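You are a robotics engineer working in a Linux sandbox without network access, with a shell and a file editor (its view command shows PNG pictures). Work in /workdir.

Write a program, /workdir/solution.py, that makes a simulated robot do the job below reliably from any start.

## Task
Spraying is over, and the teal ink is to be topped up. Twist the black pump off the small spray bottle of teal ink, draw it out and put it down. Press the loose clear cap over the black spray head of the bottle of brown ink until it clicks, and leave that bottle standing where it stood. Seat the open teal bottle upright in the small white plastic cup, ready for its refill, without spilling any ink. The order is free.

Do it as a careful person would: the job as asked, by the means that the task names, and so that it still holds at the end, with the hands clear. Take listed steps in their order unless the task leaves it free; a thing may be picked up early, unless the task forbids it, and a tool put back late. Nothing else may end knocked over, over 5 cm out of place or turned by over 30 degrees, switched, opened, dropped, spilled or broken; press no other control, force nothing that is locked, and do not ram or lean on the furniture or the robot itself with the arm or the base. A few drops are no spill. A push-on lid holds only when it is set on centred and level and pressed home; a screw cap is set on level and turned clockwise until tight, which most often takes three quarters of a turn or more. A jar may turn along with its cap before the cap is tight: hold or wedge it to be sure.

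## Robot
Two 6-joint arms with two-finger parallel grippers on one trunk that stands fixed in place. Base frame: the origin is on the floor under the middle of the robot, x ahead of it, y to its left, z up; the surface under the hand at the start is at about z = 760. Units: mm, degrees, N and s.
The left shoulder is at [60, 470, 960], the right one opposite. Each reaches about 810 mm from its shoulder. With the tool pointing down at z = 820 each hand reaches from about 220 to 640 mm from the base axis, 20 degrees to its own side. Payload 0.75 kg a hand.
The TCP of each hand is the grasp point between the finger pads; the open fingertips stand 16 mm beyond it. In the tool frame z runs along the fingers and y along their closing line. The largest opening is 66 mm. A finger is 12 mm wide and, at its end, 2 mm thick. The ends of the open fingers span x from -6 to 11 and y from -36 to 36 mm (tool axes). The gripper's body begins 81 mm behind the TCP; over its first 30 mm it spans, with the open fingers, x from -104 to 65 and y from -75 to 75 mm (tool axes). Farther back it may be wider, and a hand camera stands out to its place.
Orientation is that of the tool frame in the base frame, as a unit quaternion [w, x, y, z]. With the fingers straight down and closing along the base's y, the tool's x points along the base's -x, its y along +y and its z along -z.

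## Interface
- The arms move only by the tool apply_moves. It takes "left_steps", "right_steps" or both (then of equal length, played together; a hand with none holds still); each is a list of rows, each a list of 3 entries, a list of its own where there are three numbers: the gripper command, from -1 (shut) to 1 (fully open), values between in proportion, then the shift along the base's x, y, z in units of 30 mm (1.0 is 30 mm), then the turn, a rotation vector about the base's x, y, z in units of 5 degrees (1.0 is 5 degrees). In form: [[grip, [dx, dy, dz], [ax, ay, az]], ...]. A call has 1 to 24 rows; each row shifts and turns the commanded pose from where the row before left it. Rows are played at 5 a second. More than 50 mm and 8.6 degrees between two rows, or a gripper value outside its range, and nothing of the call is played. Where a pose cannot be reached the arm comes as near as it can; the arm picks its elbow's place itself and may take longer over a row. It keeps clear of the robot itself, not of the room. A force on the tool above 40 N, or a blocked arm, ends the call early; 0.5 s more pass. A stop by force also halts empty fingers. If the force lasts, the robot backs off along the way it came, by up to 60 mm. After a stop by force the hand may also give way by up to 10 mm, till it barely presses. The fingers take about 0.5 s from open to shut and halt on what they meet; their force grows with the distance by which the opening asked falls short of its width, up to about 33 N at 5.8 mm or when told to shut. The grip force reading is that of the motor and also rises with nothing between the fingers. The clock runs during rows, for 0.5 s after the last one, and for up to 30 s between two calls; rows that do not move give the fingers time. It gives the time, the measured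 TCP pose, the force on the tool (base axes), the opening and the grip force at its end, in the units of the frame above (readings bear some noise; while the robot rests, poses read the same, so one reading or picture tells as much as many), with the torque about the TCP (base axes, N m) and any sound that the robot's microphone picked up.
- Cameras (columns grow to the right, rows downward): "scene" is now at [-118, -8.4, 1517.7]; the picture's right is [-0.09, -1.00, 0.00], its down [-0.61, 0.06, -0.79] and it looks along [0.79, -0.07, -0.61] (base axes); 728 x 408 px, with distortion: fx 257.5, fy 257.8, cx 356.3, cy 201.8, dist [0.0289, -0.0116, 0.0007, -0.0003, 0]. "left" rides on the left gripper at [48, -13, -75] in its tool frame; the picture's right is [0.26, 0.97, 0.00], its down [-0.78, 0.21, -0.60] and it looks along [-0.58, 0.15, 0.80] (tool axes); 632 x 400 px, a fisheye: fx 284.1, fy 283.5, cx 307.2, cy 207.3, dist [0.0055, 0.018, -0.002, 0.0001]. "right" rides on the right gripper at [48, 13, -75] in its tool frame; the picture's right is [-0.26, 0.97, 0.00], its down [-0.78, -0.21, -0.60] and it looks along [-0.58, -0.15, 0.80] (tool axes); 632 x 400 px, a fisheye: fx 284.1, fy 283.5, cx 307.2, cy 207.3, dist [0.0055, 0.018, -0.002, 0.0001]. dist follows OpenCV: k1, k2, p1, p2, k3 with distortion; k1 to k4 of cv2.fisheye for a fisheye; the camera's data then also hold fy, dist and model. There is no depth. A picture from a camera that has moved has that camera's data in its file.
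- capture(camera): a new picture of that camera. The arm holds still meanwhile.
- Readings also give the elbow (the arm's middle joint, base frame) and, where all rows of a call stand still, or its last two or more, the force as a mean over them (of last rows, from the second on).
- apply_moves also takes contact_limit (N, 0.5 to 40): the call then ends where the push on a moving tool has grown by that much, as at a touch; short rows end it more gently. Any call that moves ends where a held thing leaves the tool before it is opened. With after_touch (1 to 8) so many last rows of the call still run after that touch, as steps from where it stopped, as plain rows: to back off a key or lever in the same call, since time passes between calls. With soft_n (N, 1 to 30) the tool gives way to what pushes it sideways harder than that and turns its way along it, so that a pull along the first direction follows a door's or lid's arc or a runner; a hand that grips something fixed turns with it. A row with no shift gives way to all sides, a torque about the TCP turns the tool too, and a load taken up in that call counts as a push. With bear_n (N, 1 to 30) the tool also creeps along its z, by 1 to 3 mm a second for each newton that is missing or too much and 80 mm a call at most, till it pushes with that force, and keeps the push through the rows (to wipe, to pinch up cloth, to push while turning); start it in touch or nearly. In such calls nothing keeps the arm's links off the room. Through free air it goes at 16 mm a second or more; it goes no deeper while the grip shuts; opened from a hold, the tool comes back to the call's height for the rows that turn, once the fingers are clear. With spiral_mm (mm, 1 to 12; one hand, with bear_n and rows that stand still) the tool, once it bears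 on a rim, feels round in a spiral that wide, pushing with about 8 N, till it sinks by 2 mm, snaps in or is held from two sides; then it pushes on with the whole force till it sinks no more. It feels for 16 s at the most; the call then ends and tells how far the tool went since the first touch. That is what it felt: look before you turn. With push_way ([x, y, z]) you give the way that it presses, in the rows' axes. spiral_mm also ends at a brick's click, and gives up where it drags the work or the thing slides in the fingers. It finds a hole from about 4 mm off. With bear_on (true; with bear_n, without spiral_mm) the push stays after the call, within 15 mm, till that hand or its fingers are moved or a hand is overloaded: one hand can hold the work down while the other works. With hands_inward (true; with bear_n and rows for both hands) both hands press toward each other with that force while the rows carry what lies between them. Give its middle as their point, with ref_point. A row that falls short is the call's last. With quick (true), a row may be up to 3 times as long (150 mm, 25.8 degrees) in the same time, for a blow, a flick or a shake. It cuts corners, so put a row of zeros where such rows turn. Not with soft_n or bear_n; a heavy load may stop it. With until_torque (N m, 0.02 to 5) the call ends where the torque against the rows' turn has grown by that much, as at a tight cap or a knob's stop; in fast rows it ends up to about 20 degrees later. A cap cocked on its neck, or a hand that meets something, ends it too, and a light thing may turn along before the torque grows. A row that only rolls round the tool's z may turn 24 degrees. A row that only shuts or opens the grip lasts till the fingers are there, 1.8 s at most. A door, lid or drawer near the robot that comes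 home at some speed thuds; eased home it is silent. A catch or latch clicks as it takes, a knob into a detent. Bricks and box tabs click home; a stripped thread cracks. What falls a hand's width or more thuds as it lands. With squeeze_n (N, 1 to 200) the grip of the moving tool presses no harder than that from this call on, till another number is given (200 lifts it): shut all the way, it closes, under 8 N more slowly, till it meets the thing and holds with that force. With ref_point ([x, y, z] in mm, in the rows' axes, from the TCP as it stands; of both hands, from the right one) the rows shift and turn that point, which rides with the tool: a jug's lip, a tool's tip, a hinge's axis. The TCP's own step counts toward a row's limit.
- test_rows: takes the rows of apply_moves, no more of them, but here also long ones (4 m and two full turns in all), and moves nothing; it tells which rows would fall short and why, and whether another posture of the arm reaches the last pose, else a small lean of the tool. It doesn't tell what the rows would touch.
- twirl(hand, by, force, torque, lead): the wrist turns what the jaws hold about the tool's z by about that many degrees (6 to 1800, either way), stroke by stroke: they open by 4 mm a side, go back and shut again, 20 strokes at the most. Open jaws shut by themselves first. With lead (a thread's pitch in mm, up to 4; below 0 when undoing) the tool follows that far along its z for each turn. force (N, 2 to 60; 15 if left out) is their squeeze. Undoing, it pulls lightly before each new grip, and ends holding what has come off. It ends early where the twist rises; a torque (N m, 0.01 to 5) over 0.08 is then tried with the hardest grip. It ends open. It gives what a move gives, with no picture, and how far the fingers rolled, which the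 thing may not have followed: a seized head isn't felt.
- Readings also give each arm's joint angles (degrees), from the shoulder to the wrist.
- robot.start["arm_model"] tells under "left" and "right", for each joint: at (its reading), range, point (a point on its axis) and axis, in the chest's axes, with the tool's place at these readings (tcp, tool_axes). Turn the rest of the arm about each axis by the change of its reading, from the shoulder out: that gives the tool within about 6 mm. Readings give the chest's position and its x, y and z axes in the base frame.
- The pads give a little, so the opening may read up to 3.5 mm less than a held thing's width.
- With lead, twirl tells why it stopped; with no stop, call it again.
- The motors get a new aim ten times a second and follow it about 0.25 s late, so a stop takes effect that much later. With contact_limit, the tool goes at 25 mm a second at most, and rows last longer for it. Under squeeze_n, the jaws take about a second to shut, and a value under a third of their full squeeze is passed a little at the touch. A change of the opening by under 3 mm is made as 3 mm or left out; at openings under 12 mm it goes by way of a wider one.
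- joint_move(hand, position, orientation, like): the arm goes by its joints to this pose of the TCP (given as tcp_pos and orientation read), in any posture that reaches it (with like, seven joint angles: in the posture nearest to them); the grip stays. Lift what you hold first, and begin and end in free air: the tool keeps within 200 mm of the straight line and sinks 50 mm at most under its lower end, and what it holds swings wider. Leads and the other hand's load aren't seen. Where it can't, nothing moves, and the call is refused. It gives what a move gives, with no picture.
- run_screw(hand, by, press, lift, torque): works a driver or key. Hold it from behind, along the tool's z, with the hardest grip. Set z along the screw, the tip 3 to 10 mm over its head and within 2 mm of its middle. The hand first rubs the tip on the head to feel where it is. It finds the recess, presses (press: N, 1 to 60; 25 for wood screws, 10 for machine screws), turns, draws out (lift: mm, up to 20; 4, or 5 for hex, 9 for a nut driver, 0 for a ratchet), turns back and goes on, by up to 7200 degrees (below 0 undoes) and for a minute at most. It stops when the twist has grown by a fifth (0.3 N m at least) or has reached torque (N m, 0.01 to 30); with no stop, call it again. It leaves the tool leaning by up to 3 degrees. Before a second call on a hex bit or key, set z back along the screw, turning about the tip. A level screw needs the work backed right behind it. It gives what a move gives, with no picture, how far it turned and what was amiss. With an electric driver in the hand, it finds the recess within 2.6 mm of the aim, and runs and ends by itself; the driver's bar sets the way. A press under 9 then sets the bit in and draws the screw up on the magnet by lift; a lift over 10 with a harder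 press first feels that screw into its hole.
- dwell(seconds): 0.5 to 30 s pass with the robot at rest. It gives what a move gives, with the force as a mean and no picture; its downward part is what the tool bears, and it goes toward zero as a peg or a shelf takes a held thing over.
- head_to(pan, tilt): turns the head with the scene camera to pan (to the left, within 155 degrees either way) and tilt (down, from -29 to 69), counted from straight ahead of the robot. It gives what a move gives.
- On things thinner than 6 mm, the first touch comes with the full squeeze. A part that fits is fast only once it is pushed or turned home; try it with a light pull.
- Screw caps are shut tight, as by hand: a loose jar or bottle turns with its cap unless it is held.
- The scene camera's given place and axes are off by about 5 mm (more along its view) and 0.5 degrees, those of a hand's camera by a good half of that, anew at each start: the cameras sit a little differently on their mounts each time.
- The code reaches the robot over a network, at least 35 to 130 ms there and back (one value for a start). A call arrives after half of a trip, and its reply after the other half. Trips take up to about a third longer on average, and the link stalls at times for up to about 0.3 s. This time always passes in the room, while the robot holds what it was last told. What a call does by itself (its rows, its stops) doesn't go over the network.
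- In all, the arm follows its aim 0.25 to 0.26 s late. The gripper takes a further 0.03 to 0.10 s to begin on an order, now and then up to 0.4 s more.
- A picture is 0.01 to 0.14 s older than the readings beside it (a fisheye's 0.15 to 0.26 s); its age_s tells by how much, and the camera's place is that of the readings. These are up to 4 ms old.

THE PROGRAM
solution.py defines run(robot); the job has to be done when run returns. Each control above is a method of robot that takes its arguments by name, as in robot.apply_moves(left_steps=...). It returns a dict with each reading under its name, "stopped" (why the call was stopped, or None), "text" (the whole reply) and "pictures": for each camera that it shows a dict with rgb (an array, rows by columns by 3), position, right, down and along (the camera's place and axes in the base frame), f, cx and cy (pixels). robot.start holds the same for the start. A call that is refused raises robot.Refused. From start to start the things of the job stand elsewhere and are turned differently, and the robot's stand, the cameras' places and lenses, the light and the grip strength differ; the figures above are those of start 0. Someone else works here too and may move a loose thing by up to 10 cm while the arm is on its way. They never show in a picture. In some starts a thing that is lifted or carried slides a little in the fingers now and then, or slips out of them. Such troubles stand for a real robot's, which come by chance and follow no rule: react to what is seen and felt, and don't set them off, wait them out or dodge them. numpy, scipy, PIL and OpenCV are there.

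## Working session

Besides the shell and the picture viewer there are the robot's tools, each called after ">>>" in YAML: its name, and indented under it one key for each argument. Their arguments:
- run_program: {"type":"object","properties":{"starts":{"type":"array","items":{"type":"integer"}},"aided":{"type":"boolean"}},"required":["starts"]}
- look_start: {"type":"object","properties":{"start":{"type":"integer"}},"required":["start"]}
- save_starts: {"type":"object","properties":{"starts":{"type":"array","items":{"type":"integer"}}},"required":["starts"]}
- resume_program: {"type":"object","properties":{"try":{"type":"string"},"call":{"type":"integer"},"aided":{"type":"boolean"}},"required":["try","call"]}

Start 0 reads:
clock: 0.0
left_tcp_pos: [272.0, 101.2, 1063.9]
left_orientation: [-0.003, 0.001, 1.0, 0.005]
left_contact_force: [0.3, -0.4, -0.3]
left_torque: [-0.01, -0.07, 0.0]
left_grip_width: 66.0
left_grip_force: 0.1
left_joint angles: [60.1, 13.7, 0.0, 71.3, 0.0, 95.7, 60.0]
left_elbow: [123.9, 357.9, 1237.1]
right_tcp_pos: [312.3, -166.6, 1051.4]
right_orientation: [-0.004, -0.001, 1.0, -0.004]
right_contact_force: [0.7, 0.0, 0.2]
right_torque: [-0.04, -0.02, -0.02]
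right_grip_width: 66.0
right_grip_force: 0.1
right_joint angles: [50.2, 7.3, 0.0, 82.5, 0.1, 90.9, 50.0]
right_elbow: [122.1, -394.9, 1250.2]
chest position: [-0.1, 0.2, 959.9]
chest axes: [[1.0, -0.0002, 0.0], [0.0002, 1.0, 0.0], [0.0, 0.0, 1.0]]
head pan, tilt: [-5.4, 37.6]
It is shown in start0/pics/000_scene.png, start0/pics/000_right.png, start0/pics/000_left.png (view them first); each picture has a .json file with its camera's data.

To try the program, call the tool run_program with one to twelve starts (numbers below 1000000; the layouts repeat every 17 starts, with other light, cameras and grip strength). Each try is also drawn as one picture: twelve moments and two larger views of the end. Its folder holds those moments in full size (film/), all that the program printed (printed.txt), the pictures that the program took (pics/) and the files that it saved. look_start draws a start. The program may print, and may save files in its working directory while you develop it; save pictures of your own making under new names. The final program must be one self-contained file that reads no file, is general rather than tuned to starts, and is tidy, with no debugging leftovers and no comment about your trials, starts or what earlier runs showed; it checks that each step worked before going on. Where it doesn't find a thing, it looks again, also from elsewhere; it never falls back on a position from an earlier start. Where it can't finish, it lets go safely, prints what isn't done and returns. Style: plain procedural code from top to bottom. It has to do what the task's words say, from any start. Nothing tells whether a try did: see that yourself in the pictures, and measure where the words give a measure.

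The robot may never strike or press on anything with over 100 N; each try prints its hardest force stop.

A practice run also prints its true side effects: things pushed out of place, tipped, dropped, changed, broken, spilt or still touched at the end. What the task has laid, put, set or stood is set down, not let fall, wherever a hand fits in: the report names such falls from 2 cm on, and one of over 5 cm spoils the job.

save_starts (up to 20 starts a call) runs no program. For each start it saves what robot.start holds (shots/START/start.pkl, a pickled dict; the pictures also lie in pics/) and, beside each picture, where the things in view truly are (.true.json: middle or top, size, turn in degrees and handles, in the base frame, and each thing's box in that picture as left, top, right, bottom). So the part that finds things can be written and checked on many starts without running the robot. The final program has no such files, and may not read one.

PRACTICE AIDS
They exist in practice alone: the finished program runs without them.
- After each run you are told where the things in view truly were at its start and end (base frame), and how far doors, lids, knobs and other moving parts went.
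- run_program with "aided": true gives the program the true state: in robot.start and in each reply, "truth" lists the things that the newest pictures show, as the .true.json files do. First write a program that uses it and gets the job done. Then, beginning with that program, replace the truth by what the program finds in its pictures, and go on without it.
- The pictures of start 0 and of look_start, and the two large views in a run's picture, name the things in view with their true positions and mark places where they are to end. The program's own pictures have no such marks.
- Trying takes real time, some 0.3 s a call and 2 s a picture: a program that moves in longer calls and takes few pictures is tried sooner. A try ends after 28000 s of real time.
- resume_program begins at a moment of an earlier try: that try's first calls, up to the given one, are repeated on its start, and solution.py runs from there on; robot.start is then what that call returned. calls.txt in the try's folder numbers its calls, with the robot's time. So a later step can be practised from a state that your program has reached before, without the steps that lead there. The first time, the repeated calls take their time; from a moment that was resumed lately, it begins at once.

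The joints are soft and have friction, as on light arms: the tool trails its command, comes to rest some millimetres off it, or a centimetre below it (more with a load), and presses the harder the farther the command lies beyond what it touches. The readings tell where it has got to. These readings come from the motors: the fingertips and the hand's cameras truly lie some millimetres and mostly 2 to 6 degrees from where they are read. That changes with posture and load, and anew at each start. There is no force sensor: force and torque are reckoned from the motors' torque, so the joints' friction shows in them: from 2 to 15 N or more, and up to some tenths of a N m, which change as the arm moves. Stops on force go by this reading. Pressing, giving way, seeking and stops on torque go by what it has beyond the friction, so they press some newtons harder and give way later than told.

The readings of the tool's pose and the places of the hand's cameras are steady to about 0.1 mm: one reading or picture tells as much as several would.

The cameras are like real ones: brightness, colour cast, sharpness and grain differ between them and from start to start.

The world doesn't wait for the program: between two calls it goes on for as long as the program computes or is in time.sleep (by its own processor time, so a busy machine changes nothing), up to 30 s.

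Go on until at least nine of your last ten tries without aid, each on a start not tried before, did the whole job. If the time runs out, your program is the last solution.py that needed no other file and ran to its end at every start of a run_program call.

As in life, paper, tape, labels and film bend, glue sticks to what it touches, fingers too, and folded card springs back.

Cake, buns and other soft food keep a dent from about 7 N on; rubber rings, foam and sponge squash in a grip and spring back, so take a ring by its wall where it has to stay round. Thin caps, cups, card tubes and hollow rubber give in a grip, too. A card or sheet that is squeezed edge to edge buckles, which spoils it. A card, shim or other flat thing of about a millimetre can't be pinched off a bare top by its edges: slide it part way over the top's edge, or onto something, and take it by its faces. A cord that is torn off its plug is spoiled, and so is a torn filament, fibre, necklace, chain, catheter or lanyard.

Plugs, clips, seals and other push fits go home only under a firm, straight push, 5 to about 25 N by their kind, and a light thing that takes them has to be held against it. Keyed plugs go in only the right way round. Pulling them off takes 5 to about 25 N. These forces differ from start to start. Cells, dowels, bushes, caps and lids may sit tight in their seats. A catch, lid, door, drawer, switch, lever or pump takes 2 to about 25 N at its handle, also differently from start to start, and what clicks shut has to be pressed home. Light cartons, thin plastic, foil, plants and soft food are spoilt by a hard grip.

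```bash
cd /workdir; ls -laR . | head -50; cat start0/pics/*.json; nproc; python3 -V
```

```text
.:
total 16
drwxr-xr-x  4 agent agent 4096 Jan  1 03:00 .
drwxr-xr-x 22 root  root  4096 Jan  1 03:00 ..
drwxr-xr-x  2 agent agent 4096 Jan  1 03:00 pics
drwxr-xr-x  3 agent agent 4096 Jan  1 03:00 start0

./pics:
total 8
drwxr-xr-x 2 agent agent 4096 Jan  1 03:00 .
drwxr-xr-x 4 agent agent 4096 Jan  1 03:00 ..

./start0:
total 12
drwxr-xr-x 3 agent agent 4096 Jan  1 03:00 .
drwxr-xr-x 4 agent agent 4096 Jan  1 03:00 ..
drwxr-xr-x 2 agent agent 4096 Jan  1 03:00 pics

./start0/pics:
total 1128
drwxr-xr-x 2 agent agent   4096 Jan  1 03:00 .
drwxr-xr-x 3 agent agent   4096 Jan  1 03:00 ..
-rw-r--r-- 1 agent agent    267 Jan  1  1970 000_left.json
-rw-r--r-- 1 agent agent 384305 Jan  1  1970 000_left.png
-rw-r--r-- 1 agent agent    273 Jan  1  1970 000_right.json
-rw-r--r-- 1 agent agent 331174 Jan  1  1970 000_right.png
-rw-r--r-- 1 agent agent    276 Jan  1  1970 000_scene.json
-rw-r--r-- 1 agent agent 416112 Jan  1  1970 000_scene.png
{"position": [224.3, 87.8, 1138.3], "right": [-0.2547, 0.9669, 0.0132], "down": [0.779, 0.1971, 0.5953], "along": [0.573, 0.1619, -0.8034], "f": 284.1, "cx": 307.2, "cy": 207.3, "fy": 283.5, "dist": [0.0055, 0.018, -0.002, 0.0001], "model": "fisheye", "age_s": 0.227}{"position": [265.2, -153.4, 1126.6], "right": [0.2535, 0.9673, -0.0083], "down": [0.7814, -0.1997, 0.5911], "along": [0.5702, -0.1564, -0.8065], "f": 284.1, "cx": 307.2, "cy": 207.3, "fy": 283.5, "dist": [0.0055, 0.018, -0.002, 0.0001], "model": "fisheye", "age_s": 0.245}{"position": [-118.0, -8.4, 1517.7], "right": [-0.0939, -0.9956, 0.0], "down": [-0.6077, 0.0573, -0.7921], "along": [0.7886, -0.0744, -0.6104], "f": 257.5, "cx": 356.3, "cy": 201.8, "fy": 257.8, "dist": [0.0289, -0.0116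, 0.0007, -0.0003, 0], "model": "radial", "age_s": 0.025}2
Python 3.13.15
```

View /workdir/start0/pics/000_scene.png

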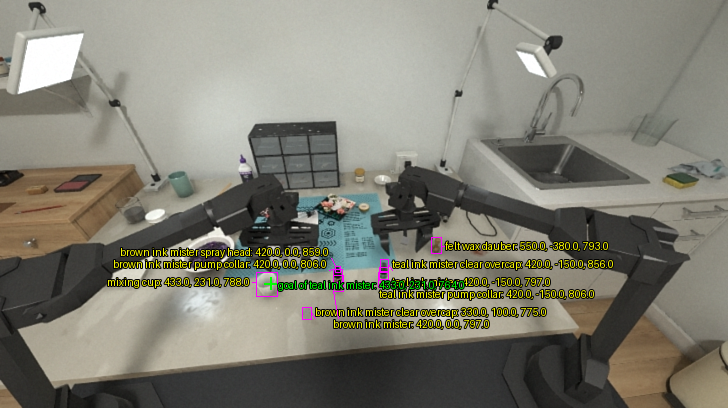

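View /workdir/start0/pics/000_right.png

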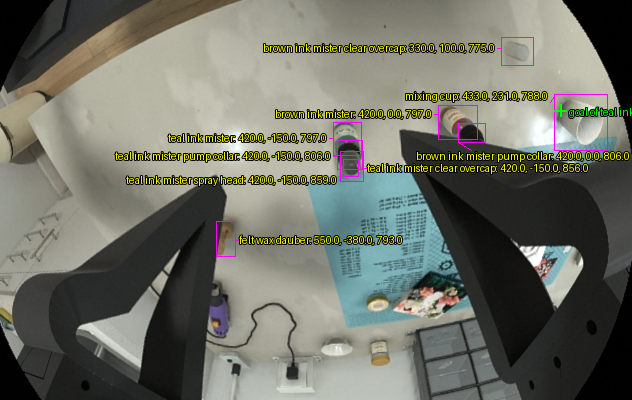

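View /workdir/start0/pics/000_left.png

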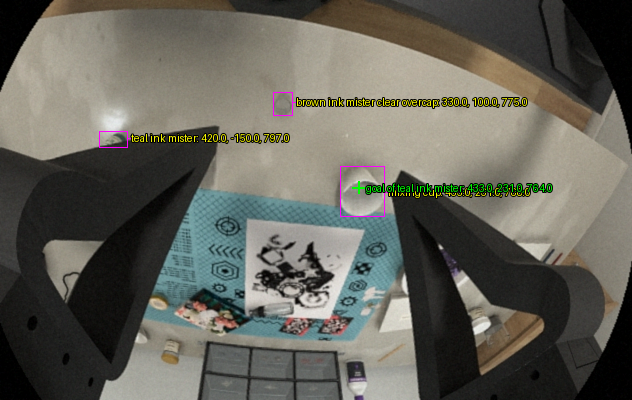

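>>> save_starts:
  starts: [0,1,2,3,4,5,6,7,8,9,10,11,12,13,14,15,16]

```text
shots/0: start.pkl, pics/000_scene.true.json, pics/000_right.true.json, pics/000_left.true.json
shots/1: start.pkl, pics/000_scene.true.json, pics/000_right.true.json, pics/000_left.true.json
shots/2: start.pkl, pics/000_scene.true.json, pics/000_right.true.json, pics/000_left.true.json
shots/3: start.pkl, pics/000_scene.true.json, pics/000_right.true.json, pics/000_left.true.json
shots/4: start.pkl, pics/000_scene.true.json, pics/000_right.true.json, pics/000_left.true.json
shots/5: start.pkl, pics/000_scene.true.json, pics/000_right.true.json, pics/000_left.true.json
shots/6: start.pkl, pics/000_scene.true.json, pics/000_right.true.json, pics/000_left.true.json
shots/7: start.pkl, pics/000_scene.true.json, pics/000_right.true.json, pics/000_left.true.json
shots/8: start.pkl, pics/000_scene.true.json, pics/000_right.true.json, pics/000_left.true.json
shots/9: start.pkl, pics/000_scene.true.json, pics/000_right.true.json, pics/000_left.true.json
shots/10: start.pkl, pics/000_scene.true.json, pics/000_right.true.json, pics/000_left.true.json
shots/11: start.pkl, pics/000_scene.true.json, pics/000_right.true.json, pics/000_left.true.json
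shots/12: start.pkl, pics/000_scene.true.json, pics/000_right.true.json, pics/000_left.true.json
shots/13: start.pkl, pics/000_scene.true.json, pics/000_right.true.json, pics/000_left.true.json
shots/14: start.pkl, pics/000_scene.true.json, pics/000_right.true.json, pics/000_left.true.json
shots/15: start.pkl, pics/000_scene.true.json, pics/000_right.true.json, pics/000_left.true.json
shots/16: start.pkl, pics/000_scene.true.json, pics/000_right.true.json, pics/000_left.true.json
```

```bash
cd /workdir; ls shots/0 shots/0/pics; cat shots/0/pics/000_scene.true.json; echo; cat shots/0/pics/000_right.true.json; echo; python3 -c "
import pickle
s=pickle.load(open('shots/0/start.pkl','rb'))
for k,v in s.items():
    if k=='pictures':
        for c,p in v.items(): print(c,{a:(b.shape if a=='rgb' else b) for a,b in p.items()})
    else: print(k,':',v)
"
```

```text
shots/0:
pics
start.pkl

shots/0/pics:
000_left.json
000_left.png
000_left.true.json
000_right.json
000_right.png
000_right.true.json
000_scene.json
000_scene.png
000_scene.true.json
{"time_s": 0.0, "things": [{"name": "teal ink mister", "centre": [420.0, -150.0, 797.0], "size": [30.0, 30.0, 74.0], "yaw": -90.0, "tilt": 0, "foot_top_z": [760.0, 834.0], "box": [378, 272, 388, 287]}, {"name": "brown ink mister pump collar", "centre": [420.0, 0.0, 806.0], "size": [27.0, 27.0, 83.0], "yaw": -90.0, "tilt": 0, "foot_top_z": [765.0, 848.0], "box": [333, 269, 342, 282]}, {"name": "mixing cup", "top": [433.0, 231.0, 764.0], "size": [32.0, 32.0], "yaw": 154.0}, {"name": "teal ink mister spray head", "centre": [420.0, -150.0, 859.0], "moves": "slides", "axis": [0.0, 0.0, -1.0], "now": -0.0, "shut_open": [0.0, 5.0]}, {"name": "teal ink mister clear overcap", "centre": [420.0, -150.0, 856.0], "size": [26.0, 24.0, 31.0], "yaw":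 -90.0, "tilt": 0, "foot_top_z": [841.0, 872.0], "box": [380, 259, 388, 271]}, {"name": "teal ink mister pump collar", "centre": [420.0, -150.0, 806.0], "size": [27.0, 27.0, 83.0], "yaw": -90.0, "tilt": 0, "foot_top_z": [765.0, 848.0], "box": [379, 267, 388, 279]}, {"name": "brown ink mister spray head", "centre": [420.0, 0.0, 859.0], "moves": "slides", "axis": [0.0, 0.0, -1.0], "now": -0.0, "shut_open": [0.0, 5.0], "box": [335, 266, 340, 272]}, {"name": "brown ink mister clear overcap", "centre": [330.0, 100.0, 775.0], "size": [26.0, 24.0, 31.0], "yaw": -90.0, "tilt": 0, "foot_top_z": [760.0, 791.0], "box": [302, 307, 311, 319]}, {"name": "brown ink mister", "centre": [420.0, 0.0, 797.0], "size": [30.0, 30.0, 74.0], "yaw": -90.0, "tilt": 0, "foot_top_z": [760.0, 834.0], "box": [333, 275, 343, 291]}, {"name": "mixing cup", "centre": [433.0, 231.0, 788.0], "size": [62.0, 60.0, 55.0], "yaw": 154.0, "tilt": 0, "foot_top_z": [760.0, 815.0], "box": [256, 272, 277, 296]}, {"name": "felt wax dauber", "centre": [550.0, -380.0, 793.0], "size": [31.0, 31.0, 67.0], "yaw": -90.0, "tilt": 0, "foot_top_z": [760.0, 827.0], "box": [431, 237, 441, 253]}]}
{"time_s": 0.0, "things": [{"name": "teal ink mister", "centre": [420.0, -150.0, 797.0], "size": [30.0, 30.0, 74.0], "yaw": -90.0, "tilt": 0, "foot_top_z": [760.0, 834.0], "box": [333, 122, 361, 155]}, {"name": "brown ink mister pump collar", "centre": [420.0, 0.0, 806.0], "size": [27.0, 27.0, 83.0], "yaw": -90.0, "tilt": 0, "foot_top_z": [765.0, 848.0], "box": [458, 123, 485, 142]}, {"name": "mixing cup", "top": [433.0, 231.0, 764.0], "size": [32.0, 32.0], "yaw": 154.0}, {"name": "teal ink mister spray head", "centre": [420.0, -150.0, 859.0], "moves": "slides", "axis": [0.0, 0.0, -1.0], "now": -0.0, "shut_open": [0.0, 5.0], "box": [343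, 159, 358, 176]}, {"name": "teal ink mister clear overcap", "centre": [420.0, -150.0, 856.0], "size": [26.0, 24.0, 31.0], "yaw": -90.0, "tilt": 0, "foot_top_z": [841.0, 872.0], "box": [340, 151, 363, 181]}, {"name": "teal ink mister pump collar", "centre": [420.0, -150.0, 806.0], "size": [27.0, 27.0, 83.0], "yaw": -90.0, "tilt": 0, "foot_top_z": [765.0, 848.0], "box": [337, 140, 362, 169]}, {"name": "brown ink mister spray head", "centre": [420.0, 0.0, 859.0], "moves": "slides", "axis": [0.0, 0.0, -1.0], "now": -0.0, "shut_open": [0.0, 5.0]}, {"name": "brown ink mister clear overcap", "centre": [330.0, 100.0, 775.0], "size": [26.0, 24.0, 31.0], "yaw": -90.0, "tilt": 0, "foot_top_z": [760.0, 791.0], "box": [501, 37, 533, 65]}, {"name": "brown ink mister", "centre": [420.0, 0.0, 797.0], "size": [30.0, 30.0, 74.0], "yaw": -90.0, "tilt": 0, "foot_top_z": [760.0, 834.0], "box": [438, 105, 477, 139]}, {"name": "mixing cup", "centre": [433.0, 231.0, 788.0], "size": [62.0, 60.0, 55.0], "yaw": 154.0, "tilt": 0, "foot_top_z": [760.0, 815.0], "box": [554, 94, 607, 150]}, {"name": "felt wax dauber", "centre": [550.0, -380.0, 793.0], "size": [31.0, 31.0, 67.0], "yaw": -90.0, "tilt": 0, "foot_top_z": [760.0, 827.0], "box": [216, 221, 235, 256]}]}
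stopped : None
text : clock: 0.0
left_tcp_pos: [272.0, 101.2, 1063.9]
left_orientation: [-0.003, 0.001, 1.0, 0.005]
left_contact_force: [0.3, -0.4, -0.3]
left_torque: [-0.01, -0.07, 0.0]
left_grip_width: 66.0
left_grip_force: 0.1
left_joint angles: [60.1, 13.7, 0.0, 71.3, 0.0, 95.7, 60.0]
left_elbow: [123.9, 357.9, 1237.1]
right_tcp_pos: [312.3, -166.6, 1051.4]
right_orientation: [-0.004, -0.001, 1.0, -0.004]
right_contact_force: [0.7, 0.0, 0.2]
right_torque: [-0.04, -0.02, -0.02]
right_grip_width: 66.0
right_grip_force: 0.1
right_joint angles: [50.2, 7.3, 0.0, 82.5, 0.1, 90.9, 50.0]
right_elbow: [122.1, -394.9, 1250.2]
chest position: [-0.1, 0.2, 959.9]
chest axes: [[1.0, -0.0002, 0.0], [0.0002, 1.0, 0.0], [0.0, 0.0, 1.0]]
head pan, tilt: [-5.4, 37.6]
clock : 0.0
left_tcp_pos : [272.0, 101.2, 1063.9]
left_orientation : [-0.003, 0.001, 1.0, 0.005]
left_contact_force : [0.3, -0.4, -0.3]
left_torque : [-0.01, -0.07, 0.0]
left_grip_width : 66.0
left_grip_force : 0.1
left_joint angles : [60.1, 13.7, 0.0, 71.3, 0.0, 95.7, 60.0]
left_elbow : [123.9, 357.9, 1237.1]
right_tcp_pos : [312.3, -166.6, 1051.4]
right_orientation : [-0.004, -0.001, 1.0, -0.004]
right_contact_force : [0.7, 0.0, 0.2]
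right_torque : [-0.04, -0.02, -0.02]
right_grip_width : 66.0
right_grip_force : 0.1
right_joint angles : [50.2, 7.3, 0.0, 82.5, 0.1, 90.9, 50.0]
right_elbow : [122.1, -394.9, 1250.2]
chest position : [-0.1, 0.2, 959.9]
chest axes : [[1.0, -0.0002, 0.0], [0.0002, 1.0, 0.0], [0.0, 0.0, 1.0]]
head pan, tilt : [-5.4, 37.6]
scene {'position': array([-118. ,   -8.4, 1517.7]), 'right': array([-0.0939, -0.9956,  0.    ]), 'down': array([-0.6077,  0.0573, -0.7921]), 'along': array([ 0.7886, -0.0744, -0.6104]), 'f': 257.5, 'cx': 356.3, 'cy': 201.8, 'fy': 257.8, 'dist': array([ 0.0289, -0.0116,  0.0007, -0.0003,  0.    ]), 'model': 'radial', 'age_s': 0.025, 'rgb': (408, 728, 3)}
right {'position': array([ 265.2, -153.4, 1126.6]), 'right': array([ 0.2535,  0.9673, -0.0083]), 'down': array([ 0.7814, -0.1997,  0.5911]), 'along': array([ 0.5702, -0.1564, -0.8065]), 'f': 284.1, 'cx': 307.2, 'cy': 207.3, 'fy': 283.5, 'dist': array([ 0.0055,  0.018 , -0.002 ,  0.0001]), 'model': 'fisheye', 'age_s': 0.245, 'rgb': (400, 632, 3)}
left {'position': array([ 224.3,   87.8, 1138.3]), 'right': array([-0.2547,  0.9669,  0.0132]), 'down': array([0.779 , 0.1971, 0.5953]), 'along': array([ 0.573 ,  0.1619, -0.8034]), 'f': 284.1, 'cx': 307.2, 'cy': 207.3, 'fy': 283.5, 'dist': array([ 0.0055,  0.018 , -0.002 ,  0.0001]), 'model': 'fisheye', 'age_s': 0.227, 'rgb': (400, 632, 3)}
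arm_model : {'left': {'at': [60.13, 13.66, 0.0, 71.34, 0.0, 95.7, 59.98], 'range': [[-175.0, 175.0], [-104.0, 70.0], [0.0, 0.0], [2.0, 178.0], [-175.0, 175.0], [-105.0, 126.0], [-175.0, 175.0]], 'point': [[60.0, 470.0, -48.1], [60.0, 470.0, 0.0], [60.0, 470.0, 0.0], [124.1, 358.4, 277.5], [223.3, 185.6, 294.9], [272.9, 99.2, 303.6], [272.3, 100.3, 198.8]], 'axis': [[0.0, 0.0, -1.0], [0.8672, 0.498, 0.0], [0.0, 0.0, 0.0], [0.8672, 0.498, 0.0], [-0.4961, 0.8639, -0.0871], [0.8672, 0.498, 0.0001], [0.0061, -0.0107, 0.9999]], 'slides': [False, False, False, False, False, False, False], 'tcp': [271.8, 101.3, 103.9], 'tool_axes': [[-1.0, 0.0018, 0.0053], [0.0019, 0.9999, 0.0107], [-0.0053, 0.0107, -0.9999]]}, 'right': {'at': [50.21, 7.28, 0.0, 82.53, 0.14, 90.91, 50.05], 'range': [[-175.0, 175.0], [-104.0, 70.0], [0.0, 0.0], [2.0, 178.0], [-175.0, 175.0], [-105.0, 126.0], [-175.0, 175.0]], 'point': [[60.0, -470.0, -48.0], [60.0, -470.0, 0.0], [60.0, -470.0, 0.0], [122.1, -395.4, 290.0], [250.1, -241.7, 290.7], [314.1, -164.9, 291.1], [313.1, -165.7, 186.3]], 'axis': [[0.0, 0.0, 1.0], [-0.7685, 0.6399, 0.0], [0.0, 0.0, 0.0], [-0.7685, 0.6399, 0.0], [0.6399, 0.7684, 0.0034], [-0.7685, 0.6399, 0.0025], [-0.0099, -0.008, -0.9999]], 'slides': [False, False, False, False, False, False, False], 'tcp': [312.2, -166.5, 91.3], 'tool_axes': [[-1.0, -0.0021, 0.0091], [-0.0022, 1.0, -0.008], [-0.0091, -0.008, -0.9999]]}}
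```

```bash
cd /workdir; python3 -c "
import pickle,json,glob
for i in range(17):
    s=pickle.load(open(f'shots/{i}/start.pkl','rb'))
    T={}
    for f in glob.glob(f'shots/{i}/pics/*.true.json'):
        for t in json.load(open(f))['things']:
            if 'size' in t and 'centre' in t: T[t['name']]=t
    print(i,'L',s['left_tcp_pos'],'R',s['right_tcp_pos'],s['head pan, tilt'],s['chest position'])
    for n,t in sorted(T.items()):
        if 'collar' in n: continue
        print('    ',n,t['centre'],t['size'],t['yaw'],t['tilt'],t['foot_top_z'])
"
python3 -c "
from PIL import Image
ims=[Image.open(f'/workdir/shots/{i}/pics/000_scene.png').crop((160,150,560,380)) for i in range(17)]
W=Image.new('RGB',(1600,230*5))
for i,m in enumerate(ims): W.paste(m,((i%4)*400,(i//4)*230))
W.save('/workdir/pics/all.png')
"
```

```text
0 L [272.0, 101.2, 1063.9] R [312.3, -166.6, 1051.4] [-5.4, 37.6] [-0.1, 0.2, 959.9]
     brown ink mister [420.0, 0.0, 797.0] [30.0, 30.0, 74.0] -90.0 0 [760.0, 834.0]
     brown ink mister clear overcap [330.0, 100.0, 775.0] [26.0, 24.0, 31.0] -90.0 0 [760.0, 791.0]
     felt wax dauber [550.0, -380.0, 793.0] [31.0, 31.0, 67.0] -90.0 0 [760.0, 827.0]
     mixing cup [433.0, 231.0, 788.0] [62.0, 60.0, 55.0] 154.0 0 [760.0, 815.0]
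     teal ink mister [420.0, -150.0, 797.0] [30.0, 30.0, 74.0] -90.0 0 [760.0, 834.0]
     teal ink mister clear overcap [420.0, -150.0, 856.0] [26.0, 24.0, 31.0] -90.0 0 [841.0, 872.0]
1 L [319.6, 153.4, 1052.8] R [279.7, -76.2, 1067.8] [-21.0, 49.9] [0.0, -0.0, 959.9]
     brown ink mister [470.0, 50.0, 797.0] [30.0, 30.0, 74.0] -90.0 0 [760.0, 834.0]
     brown ink mister clear overcap [380.0, 150.0, 775.0] [26.0, 24.0, 31.0] -90.0 0 [760.0, 791.0]
     mixing cup [487.0, 138.0, 788.0] [62.0, 60.0, 55.0] 95.0 0 [760.0, 815.0]
     teal ink mister [470.0, -100.0, 797.0] [30.0, 30.0, 74.0] -90.0 0 [760.0, 834.0]
     teal ink mister clear overcap [470.0, -100.0, 856.0] [26.0, 24.0, 31.0] -90.0 0 [841.0, 872.0]
2 L [334.8, 116.7, 1047.5] R [333.7, -119.6, 1054.6] [10.2, 49.5] [0.0, -0.0, 960.0]
     brown ink mister [420.0, 0.0, 797.0] [30.0, 30.0, 74.0] -90.0 0 [760.0, 834.0]
     brown ink mister clear overcap [330.0, 100.0, 775.0] [26.0, 24.0, 31.0] -90.0 0 [760.0, 791.0]
     felt wax dauber [550.0, -380.0, 793.0] [31.0, 31.0, 67.0] -90.0 0 [760.0, 827.0]
     filigree diamond ornament [651.0, 153.0, 763.0] [37.0, 36.0, 3.0] -90.0 0 [761.0, 764.0]
     keyhole ornament [668.0, 185.0, 763.0] [27.0, 24.0, 4.0] -90.0 0 [761.0, 766.0]
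     mixing cup [418.0, 222.0, 788.0] [62.0, 60.0, 55.0] 7.0 0 [760.0, 815.0]
     teal ink mister [420.0, -150.0, 797.0] [30.0, 30.0, 74.0] -90.0 0 [760.0, 834.0]
     teal ink mister clear overcap [420.0, -150.0, 856.0] [26.0, 24.0, 31.0] -90.0 0 [841.0, 872.0]
3 L [332.5, 122.2, 1026.6] R [371.3, -191.9, 999.2] [-6.3, 57.7] [-0.1, -0.1, 960.0]
     brown ink mister [520.0, 0.0, 797.0] [30.0, 30.0, 74.0] -90.0 0 [760.0, 834.0]
     brown ink mister clear overcap [430.0, 100.0, 775.0] [26.0, 24.0, 31.0] -90.0 0 [760.0, 791.0]
     felt wax dauber [650.0, -380.0, 793.0] [31.0, 31.0, 67.0] -90.0 0 [760.0, 827.0]
     mixing cup [473.0, 182.0, 788.0] [62.0, 60.0, 55.0] -40.0 0 [760.0, 815.0]
     teal ink mister [520.0, -150.0, 797.0] [30.0, 30.0, 74.0] -90.0 0 [760.0, 834.0]
     teal ink mister clear overcap [520.0, -150.0, 856.0] [26.0, 24.0, 31.0] -90.0 0 [841.0, 872.0]
4 L [323.1, 144.9, 1029.0] R [342.4, -90.8, 1019.9] [-1.3, 62.9] [0.3, 0.2, 959.8]
     brown ink mister [470.0, 50.0, 797.0] [30.0, 30.0, 74.0] -90.0 0 [760.0, 834.0]
     brown ink mister clear overcap [380.0, 150.0, 775.0] [26.0, 24.0, 31.0] -90.0 0 [760.0, 791.0]
     felt wax dauber [600.0, -330.0, 793.0] [31.0, 31.0, 67.0] -90.0 0 [760.0, 827.0]
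     mixing cup [494.0, 150.0, 788.0] [62.0, 60.0, 55.0] 174.0 0 [760.0, 815.0]
     teal ink mister [470.0, -100.0, 797.0] [30.0, 30.0, 74.0] -90.0 0 [760.0, 834.0]
     teal ink mister clear overcap [470.0, -100.0, 856.0] [26.0, 24.0, 31.0] -90.0 0 [841.0, 872.0]
5 L [332.7, 352.8, 1109.0] R [289.4, 8.6, 996.6] [48.9, 57.4] [0.1, 0.2, 960.0]
     brown ink mister [368.0, 368.0, 797.0] [30.0, 30.0, 74.0] -45.0 0 [760.0, 834.0]
     brown ink mister clear overcap [233.0, 375.0, 775.0] [26.0, 24.0, 31.0] -45.0 0 [760.0, 791.0]
     mixing cup [330.0, 431.0, 788.0] [62.0, 60.0, 55.0] 85.0 0 [760.0, 815.0]
     teal ink mister [474.0, 262.0, 797.0] [30.0, 30.0, 74.0] -45.0 0 [760.0, 834.0]
     teal ink mister clear overcap [474.0, 262.0, 856.0] [26.0, 24.0, 31.0] -45.0 0 [841.0, 872.0]
6 L [380.3, 435.1, 1034.5] R [396.2, -470.3, 1037.0] [46.6, 27.3] [-0.1, -0.0, 960.0]
     brown ink mister [580.0, 580.0, 797.0] [30.0, 30.0, 74.0] -45.0 0 [760.0, 834.0]
     brown ink mister clear overcap [445.0, 587.0, 775.0] [26.0, 24.0, 31.0] -45.0 0 [760.0, 791.0]
     mixing cup [387.0, 762.0, 788.0] [62.0, 60.0, 55.0] -15.0 0 [760.0, 815.0]
     teal ink mister [686.0, 474.0, 797.0] [30.0, 30.0, 74.0] -45.0 0 [760.0, 834.0]
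     teal ink mister clear overcap [686.0, 474.0, 856.0] [26.0, 24.0, 31.0] -45.0 0 [841.0, 872.0]
7 L [325.6, 139.2, 1039.8] R [333.5, -119.7, 1020.8] [12.2, 62.3] [0.2, 0.1, 959.9]
     brown ink mister [420.0, 0.0, 797.0] [30.0, 30.0, 74.0] -90.0 0 [760.0, 834.0]
     brown ink mister clear overcap [330.0, 100.0, 775.0] [26.0, 24.0, 31.0] -90.0 0 [760.0, 791.0]
     felt wax dauber [550.0, -380.0, 793.0] [31.0, 31.0, 67.0] -90.0 0 [760.0, 827.0]
     filigree diamond ornament [651.0, 153.0, 763.0] [37.0, 36.0, 3.0] -90.0 0 [761.0, 764.0]
     keyhole ornament [668.0, 185.0, 763.0] [27.0, 24.0, 4.0] -90.0 0 [761.0, 766.0]
     mixing cup [398.0, 204.0, 788.0] [62.0, 60.0, 55.0] 55.0 0 [760.0, 815.0]
     teal ink mister [420.0, -150.0, 797.0] [30.0, 30.0, 74.0] -90.0 0 [760.0, 834.0]
     teal ink mister clear overcap [420.0, -150.0, 856.0] [26.0, 24.0, 31.0] -90.0 0 [841.0, 872.0]
8 L [265.5, 117.9, 1094.5] R [268.6, -108.9, 1084.6] [-1.8, 49.9] [-0.0, -0.1, 960.0]
     brown ink mister [420.0, 0.0, 797.0] [30.0, 30.0, 74.0] -90.0 0 [760.0, 834.0]
     brown ink mister clear overcap [330.0, 100.0, 775.0] [26.0, 24.0, 31.0] -90.0 0 [760.0, 791.0]
     mixing cup [399.0, 216.0, 788.0] [62.0, 60.0, 55.0] 68.0 0 [760.0, 815.0]
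     teal ink mister [420.0, -150.0, 797.0] [30.0, 30.0, 74.0] -90.0 0 [760.0, 834.0]
     teal ink mister clear overcap [420.0, -150.0, 856.0] [26.0, 24.0, 31.0] -90.0 0 [841.0, 872.0]
9 L [375.2, 185.5, 998.6] R [325.1, -141.8, 1060.3] [15.2, 58.7] [-0.1, 0.1, 960.1]
     acanthus leaf ornament [732.0, 222.0, 764.0] [71.0, 69.0, 5.0] -90.0 0 [761.0, 766.0]
     brown ink mister [470.0, 0.0, 797.0] [30.0, 30.0, 74.0] -90.0 0 [760.0, 834.0]
     brown ink mister clear overcap [380.0, 100.0, 775.0] [26.0, 24.0, 31.0] -90.0 0 [760.0, 791.0]
     filigree diamond ornament [701.0, 153.0, 763.0] [37.0, 36.0, 3.0] -90.0 0 [761.0, 764.0]
     keyhole ornament [718.0, 185.0, 763.0] [27.0, 24.0, 4.0] -90.0 0 [761.0, 766.0]
     mixing cup [449.0, 177.0, 788.0] [62.0, 60.0, 55.0] -34.0 0 [760.0, 815.0]
     paper violet [665.0, 428.0, 789.0] [29.0, 29.0, 9.0] -90.0 0 [784.0, 793.0]
     teal ink mister [470.0, -150.0, 797.0] [30.0, 30.0, 74.0] -90.0 0 [760.0, 834.0]
     teal ink mister clear overcap [470.0, -150.0, 856.0] [26.0, 24.0, 31.0] -90.0 0 [841.0, 872.0]
10 L [299.6, 189.4, 1102.8] R [344.8, -80.3, 997.6] [27.3, 51.2] [0.1, -0.1, 959.9]
     brown ink mister [470.0, 50.0, 797.0] [30.0, 30.0, 74.0] -90.0 0 [760.0, 834.0]
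     brown ink mister clear overcap [380.0, 150.0, 775.0] [26.0, 24.0, 31.0] -90.0 0 [760.0, 791.0]
     felt wax dauber [600.0, -330.0, 793.0] [31.0, 31.0, 67.0] -90.0 0 [760.0, 827.0]
     mixing cup [456.0, 158.0, 788.0] [62.0, 60.0, 55.0] 87.0 0 [760.0, 815.0]
     teal ink mister [470.0, -100.0, 797.0] [30.0, 30.0, 74.0] -90.0 0 [760.0, 834.0]
     teal ink mister clear overcap [470.0, -100.0, 856.0] [26.0, 24.0, 31.0] -90.0 0 [841.0, 872.0]
11 L [315.8, 160.4, 1052.4] R [324.2, -140.7, 999.3] [-19.7, 41.5] [0.1, -0.1, 960.0]
     brown ink mister [470.0, 50.0, 797.0] [30.0, 30.0, 74.0] -90.0 0 [760.0, 834.0]
     brown ink mister clear overcap [380.0, 150.0, 775.0] [26.0, 24.0, 31.0] -90.0 0 [760.0, 791.0]
     felt wax dauber [600.0, -330.0, 793.0] [31.0, 31.0, 67.0] -90.0 0 [760.0, 827.0]
     mixing cup [461.0, 112.0, 788.0] [62.0, 60.0, 55.0] -83.0 0 [760.0, 815.0]
     teal ink mister [470.0, -100.0, 797.0] [30.0, 30.0, 74.0] -90.0 0 [760.0, 834.0]
     teal ink mister clear overcap [470.0, -100.0, 856.0] [26.0, 24.0, 31.0] -90.0 0 [841.0, 872.0]
12 L [327.5, 134.8, 1030.2] R [330.1, -127.5, 998.9] [-21.2, 65.6] [-0.1, 0.0, 960.0]
     brown ink mister [420.0, 0.0, 797.0] [30.0, 30.0, 74.0] -90.0 0 [760.0, 834.0]
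     brown ink mister clear overcap [330.0, 100.0, 775.0] [26.0, 24.0, 31.0] -90.0 0 [760.0, 791.0]
     felt wax dauber [550.0, -380.0, 793.0] [31.0, 31.0, 67.0] -90.0 0 [760.0, 827.0]
     filigree diamond ornament [651.0, 153.0, 763.0] [37.0, 36.0, 3.0] -90.0 0 [761.0, 764.0]
     keyhole ornament [668.0, 185.0, 763.0] [27.0, 24.0, 4.0] -90.0 0 [761.0, 766.0]
     mixing cup [417.0, 58.0, 788.0] [62.0, 60.0, 55.0] 179.0 0 [760.0, 815.0]
     teal ink mister [420.0, -150.0, 797.0] [30.0, 30.0, 74.0] -90.0 0 [760.0, 834.0]
     teal ink mister clear overcap [420.0, -150.0, 856.0] [26.0, 24.0, 31.0] -90.0 0 [841.0, 872.0]
13 L [349.7, 229.7, 1063.0] R [278.0, -82.4, 1058.7] [-15.2, 50.2] [-0.0, -0.0, 959.9]
     acanthus leaf ornament [682.0, 272.0, 764.0] [71.0, 69.0, 5.0] -90.0 0 [761.0, 766.0]
     brown ink mister [420.0, 50.0, 797.0] [30.0, 30.0, 74.0] -90.0 0 [760.0, 834.0]
     brown ink mister clear overcap [330.0, 150.0, 775.0] [26.0, 24.0, 31.0] -90.0 0 [760.0, 791.0]
     filigree diamond ornament [651.0, 203.0, 763.0] [37.0, 36.0, 3.0] -90.0 0 [761.0, 764.0]
     keyhole ornament [668.0, 235.0, 763.0] [27.0, 24.0, 4.0] -90.0 0 [761.0, 766.0]
     mixing cup [404.0, 138.0, 788.0] [62.0, 60.0, 55.0] 127.0 0 [760.0, 815.0]
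     paper violet [558.0, 492.0, 789.0] [28.0, 30.0, 9.0] -90.0 0 [784.0, 793.0]
     teal ink mister [420.0, -100.0, 797.0] [30.0, 30.0, 74.0] -90.0 0 [760.0, 834.0]
     teal ink mister clear overcap [420.0, -100.0, 856.0] [26.0, 24.0, 31.0] -90.0 0 [841.0, 872.0]
14 L [269.7, 107.1, 1062.8] R [275.5, -90.7, 1068.7] [19.0, 50.2] [0.0, 0.0, 960.0]
     brown ink mister [470.0, 50.0, 797.0] [30.0, 30.0, 74.0] -90.0 0 [760.0, 834.0]
     brown ink mister clear overcap [380.0, 150.0, 775.0] [26.0, 24.0, 31.0] -90.0 0 [760.0, 791.0]
     mixing cup [483.0, 129.0, 788.0] [62.0, 60.0, 55.0] 82.0 0 [760.0, 815.0]
     teal ink mister [470.0, -100.0, 797.0] [30.0, 30.0, 74.0] -90.0 0 [760.0, 834.0]
     teal ink mister clear overcap [470.0, -100.0, 856.0] [26.0, 24.0, 31.0] -90.0 0 [841.0, 872.0]
15 L [327.6, 135.2, 1022.2] R [273.0, -97.2, 1066.8] [12.9, 37.2] [0.2, -0.1, 960.0]
     brown ink mister [470.0, 0.0, 797.0] [30.0, 30.0, 74.0] -90.0 0 [760.0, 834.0]
     brown ink mister clear overcap [380.0, 100.0, 775.0] [26.0, 24.0, 31.0] -90.0 0 [760.0, 791.0]
     mixing cup [398.0, 206.0, 788.0] [62.0, 60.0, 55.0] 92.0 0 [760.0, 815.0]
     teal ink mister [470.0, -150.0, 797.0] [30.0, 30.0, 74.0] -90.0 0 [760.0, 834.0]
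     teal ink mister clear overcap [470.0, -150.0, 856.0] [26.0, 24.0, 31.0] -90.0 0 [841.0, 872.0]
16 L [297.2, 193.1, 1111.2] R [339.6, -100.3, 997.4] [18.2, 57.7] [-0.1, 0.2, 960.1]
     brown ink mister [470.0, 50.0, 797.0] [30.0, 30.0, 74.0] -90.0 0 [760.0, 834.0]
     brown ink mister clear overcap [380.0, 150.0, 775.0] [26.0, 24.0, 31.0] -90.0 0 [760.0, 791.0]
     felt wax dauber [600.0, -330.0, 793.0] [31.0, 31.0, 67.0] -90.0 0 [760.0, 827.0]
     mixing cup [485.0, 217.0, 788.0] [62.0, 60.0, 55.0] 102.0 0 [760.0, 815.0]
     teal ink mister [470.0, -100.0, 797.0] [30.0, 30.0, 74.0] -90.0 0 [760.0, 834.0]
     teal ink mister clear overcap [470.0, -100.0, 856.0] [26.0, 24.0, 31.0] -90.0 0 [841.0, 872.0]
```

View /workdir/pics/all.png

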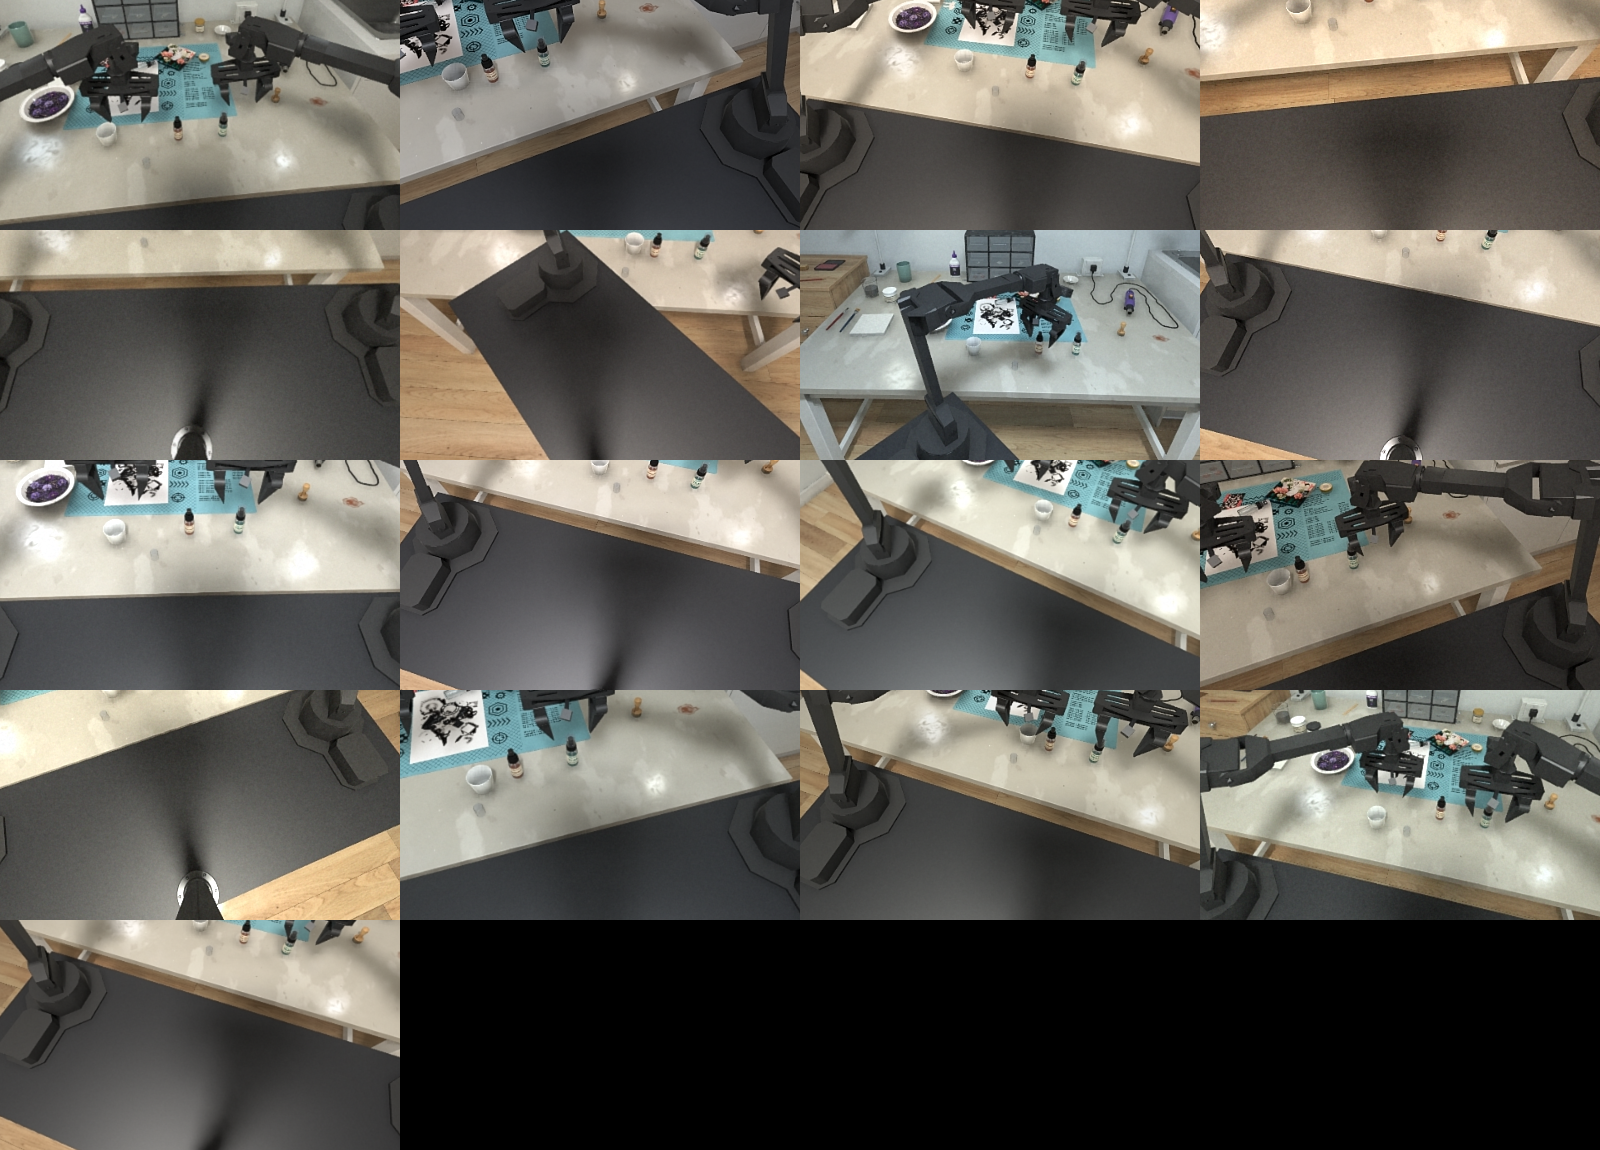

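```bash
cd /workdir; python3 -c "
from PIL import Image
for i in (5,6,2):
    W=Image.new('RGB',(1456,816+400))
    W.paste(Image.open(f'shots/{i}/pics/000_scene.png').resize((1456,816),Image.LANCZOS),(0,0))
    W.paste(Image.open(f'shots/{i}/pics/000_left.png'),(0,816))
    W.paste(Image.open(f'shots/{i}/pics/000_right.png'),(700,816))
    W.save(f'pics/s{i}.png')
"
```

```text
(no output)
```

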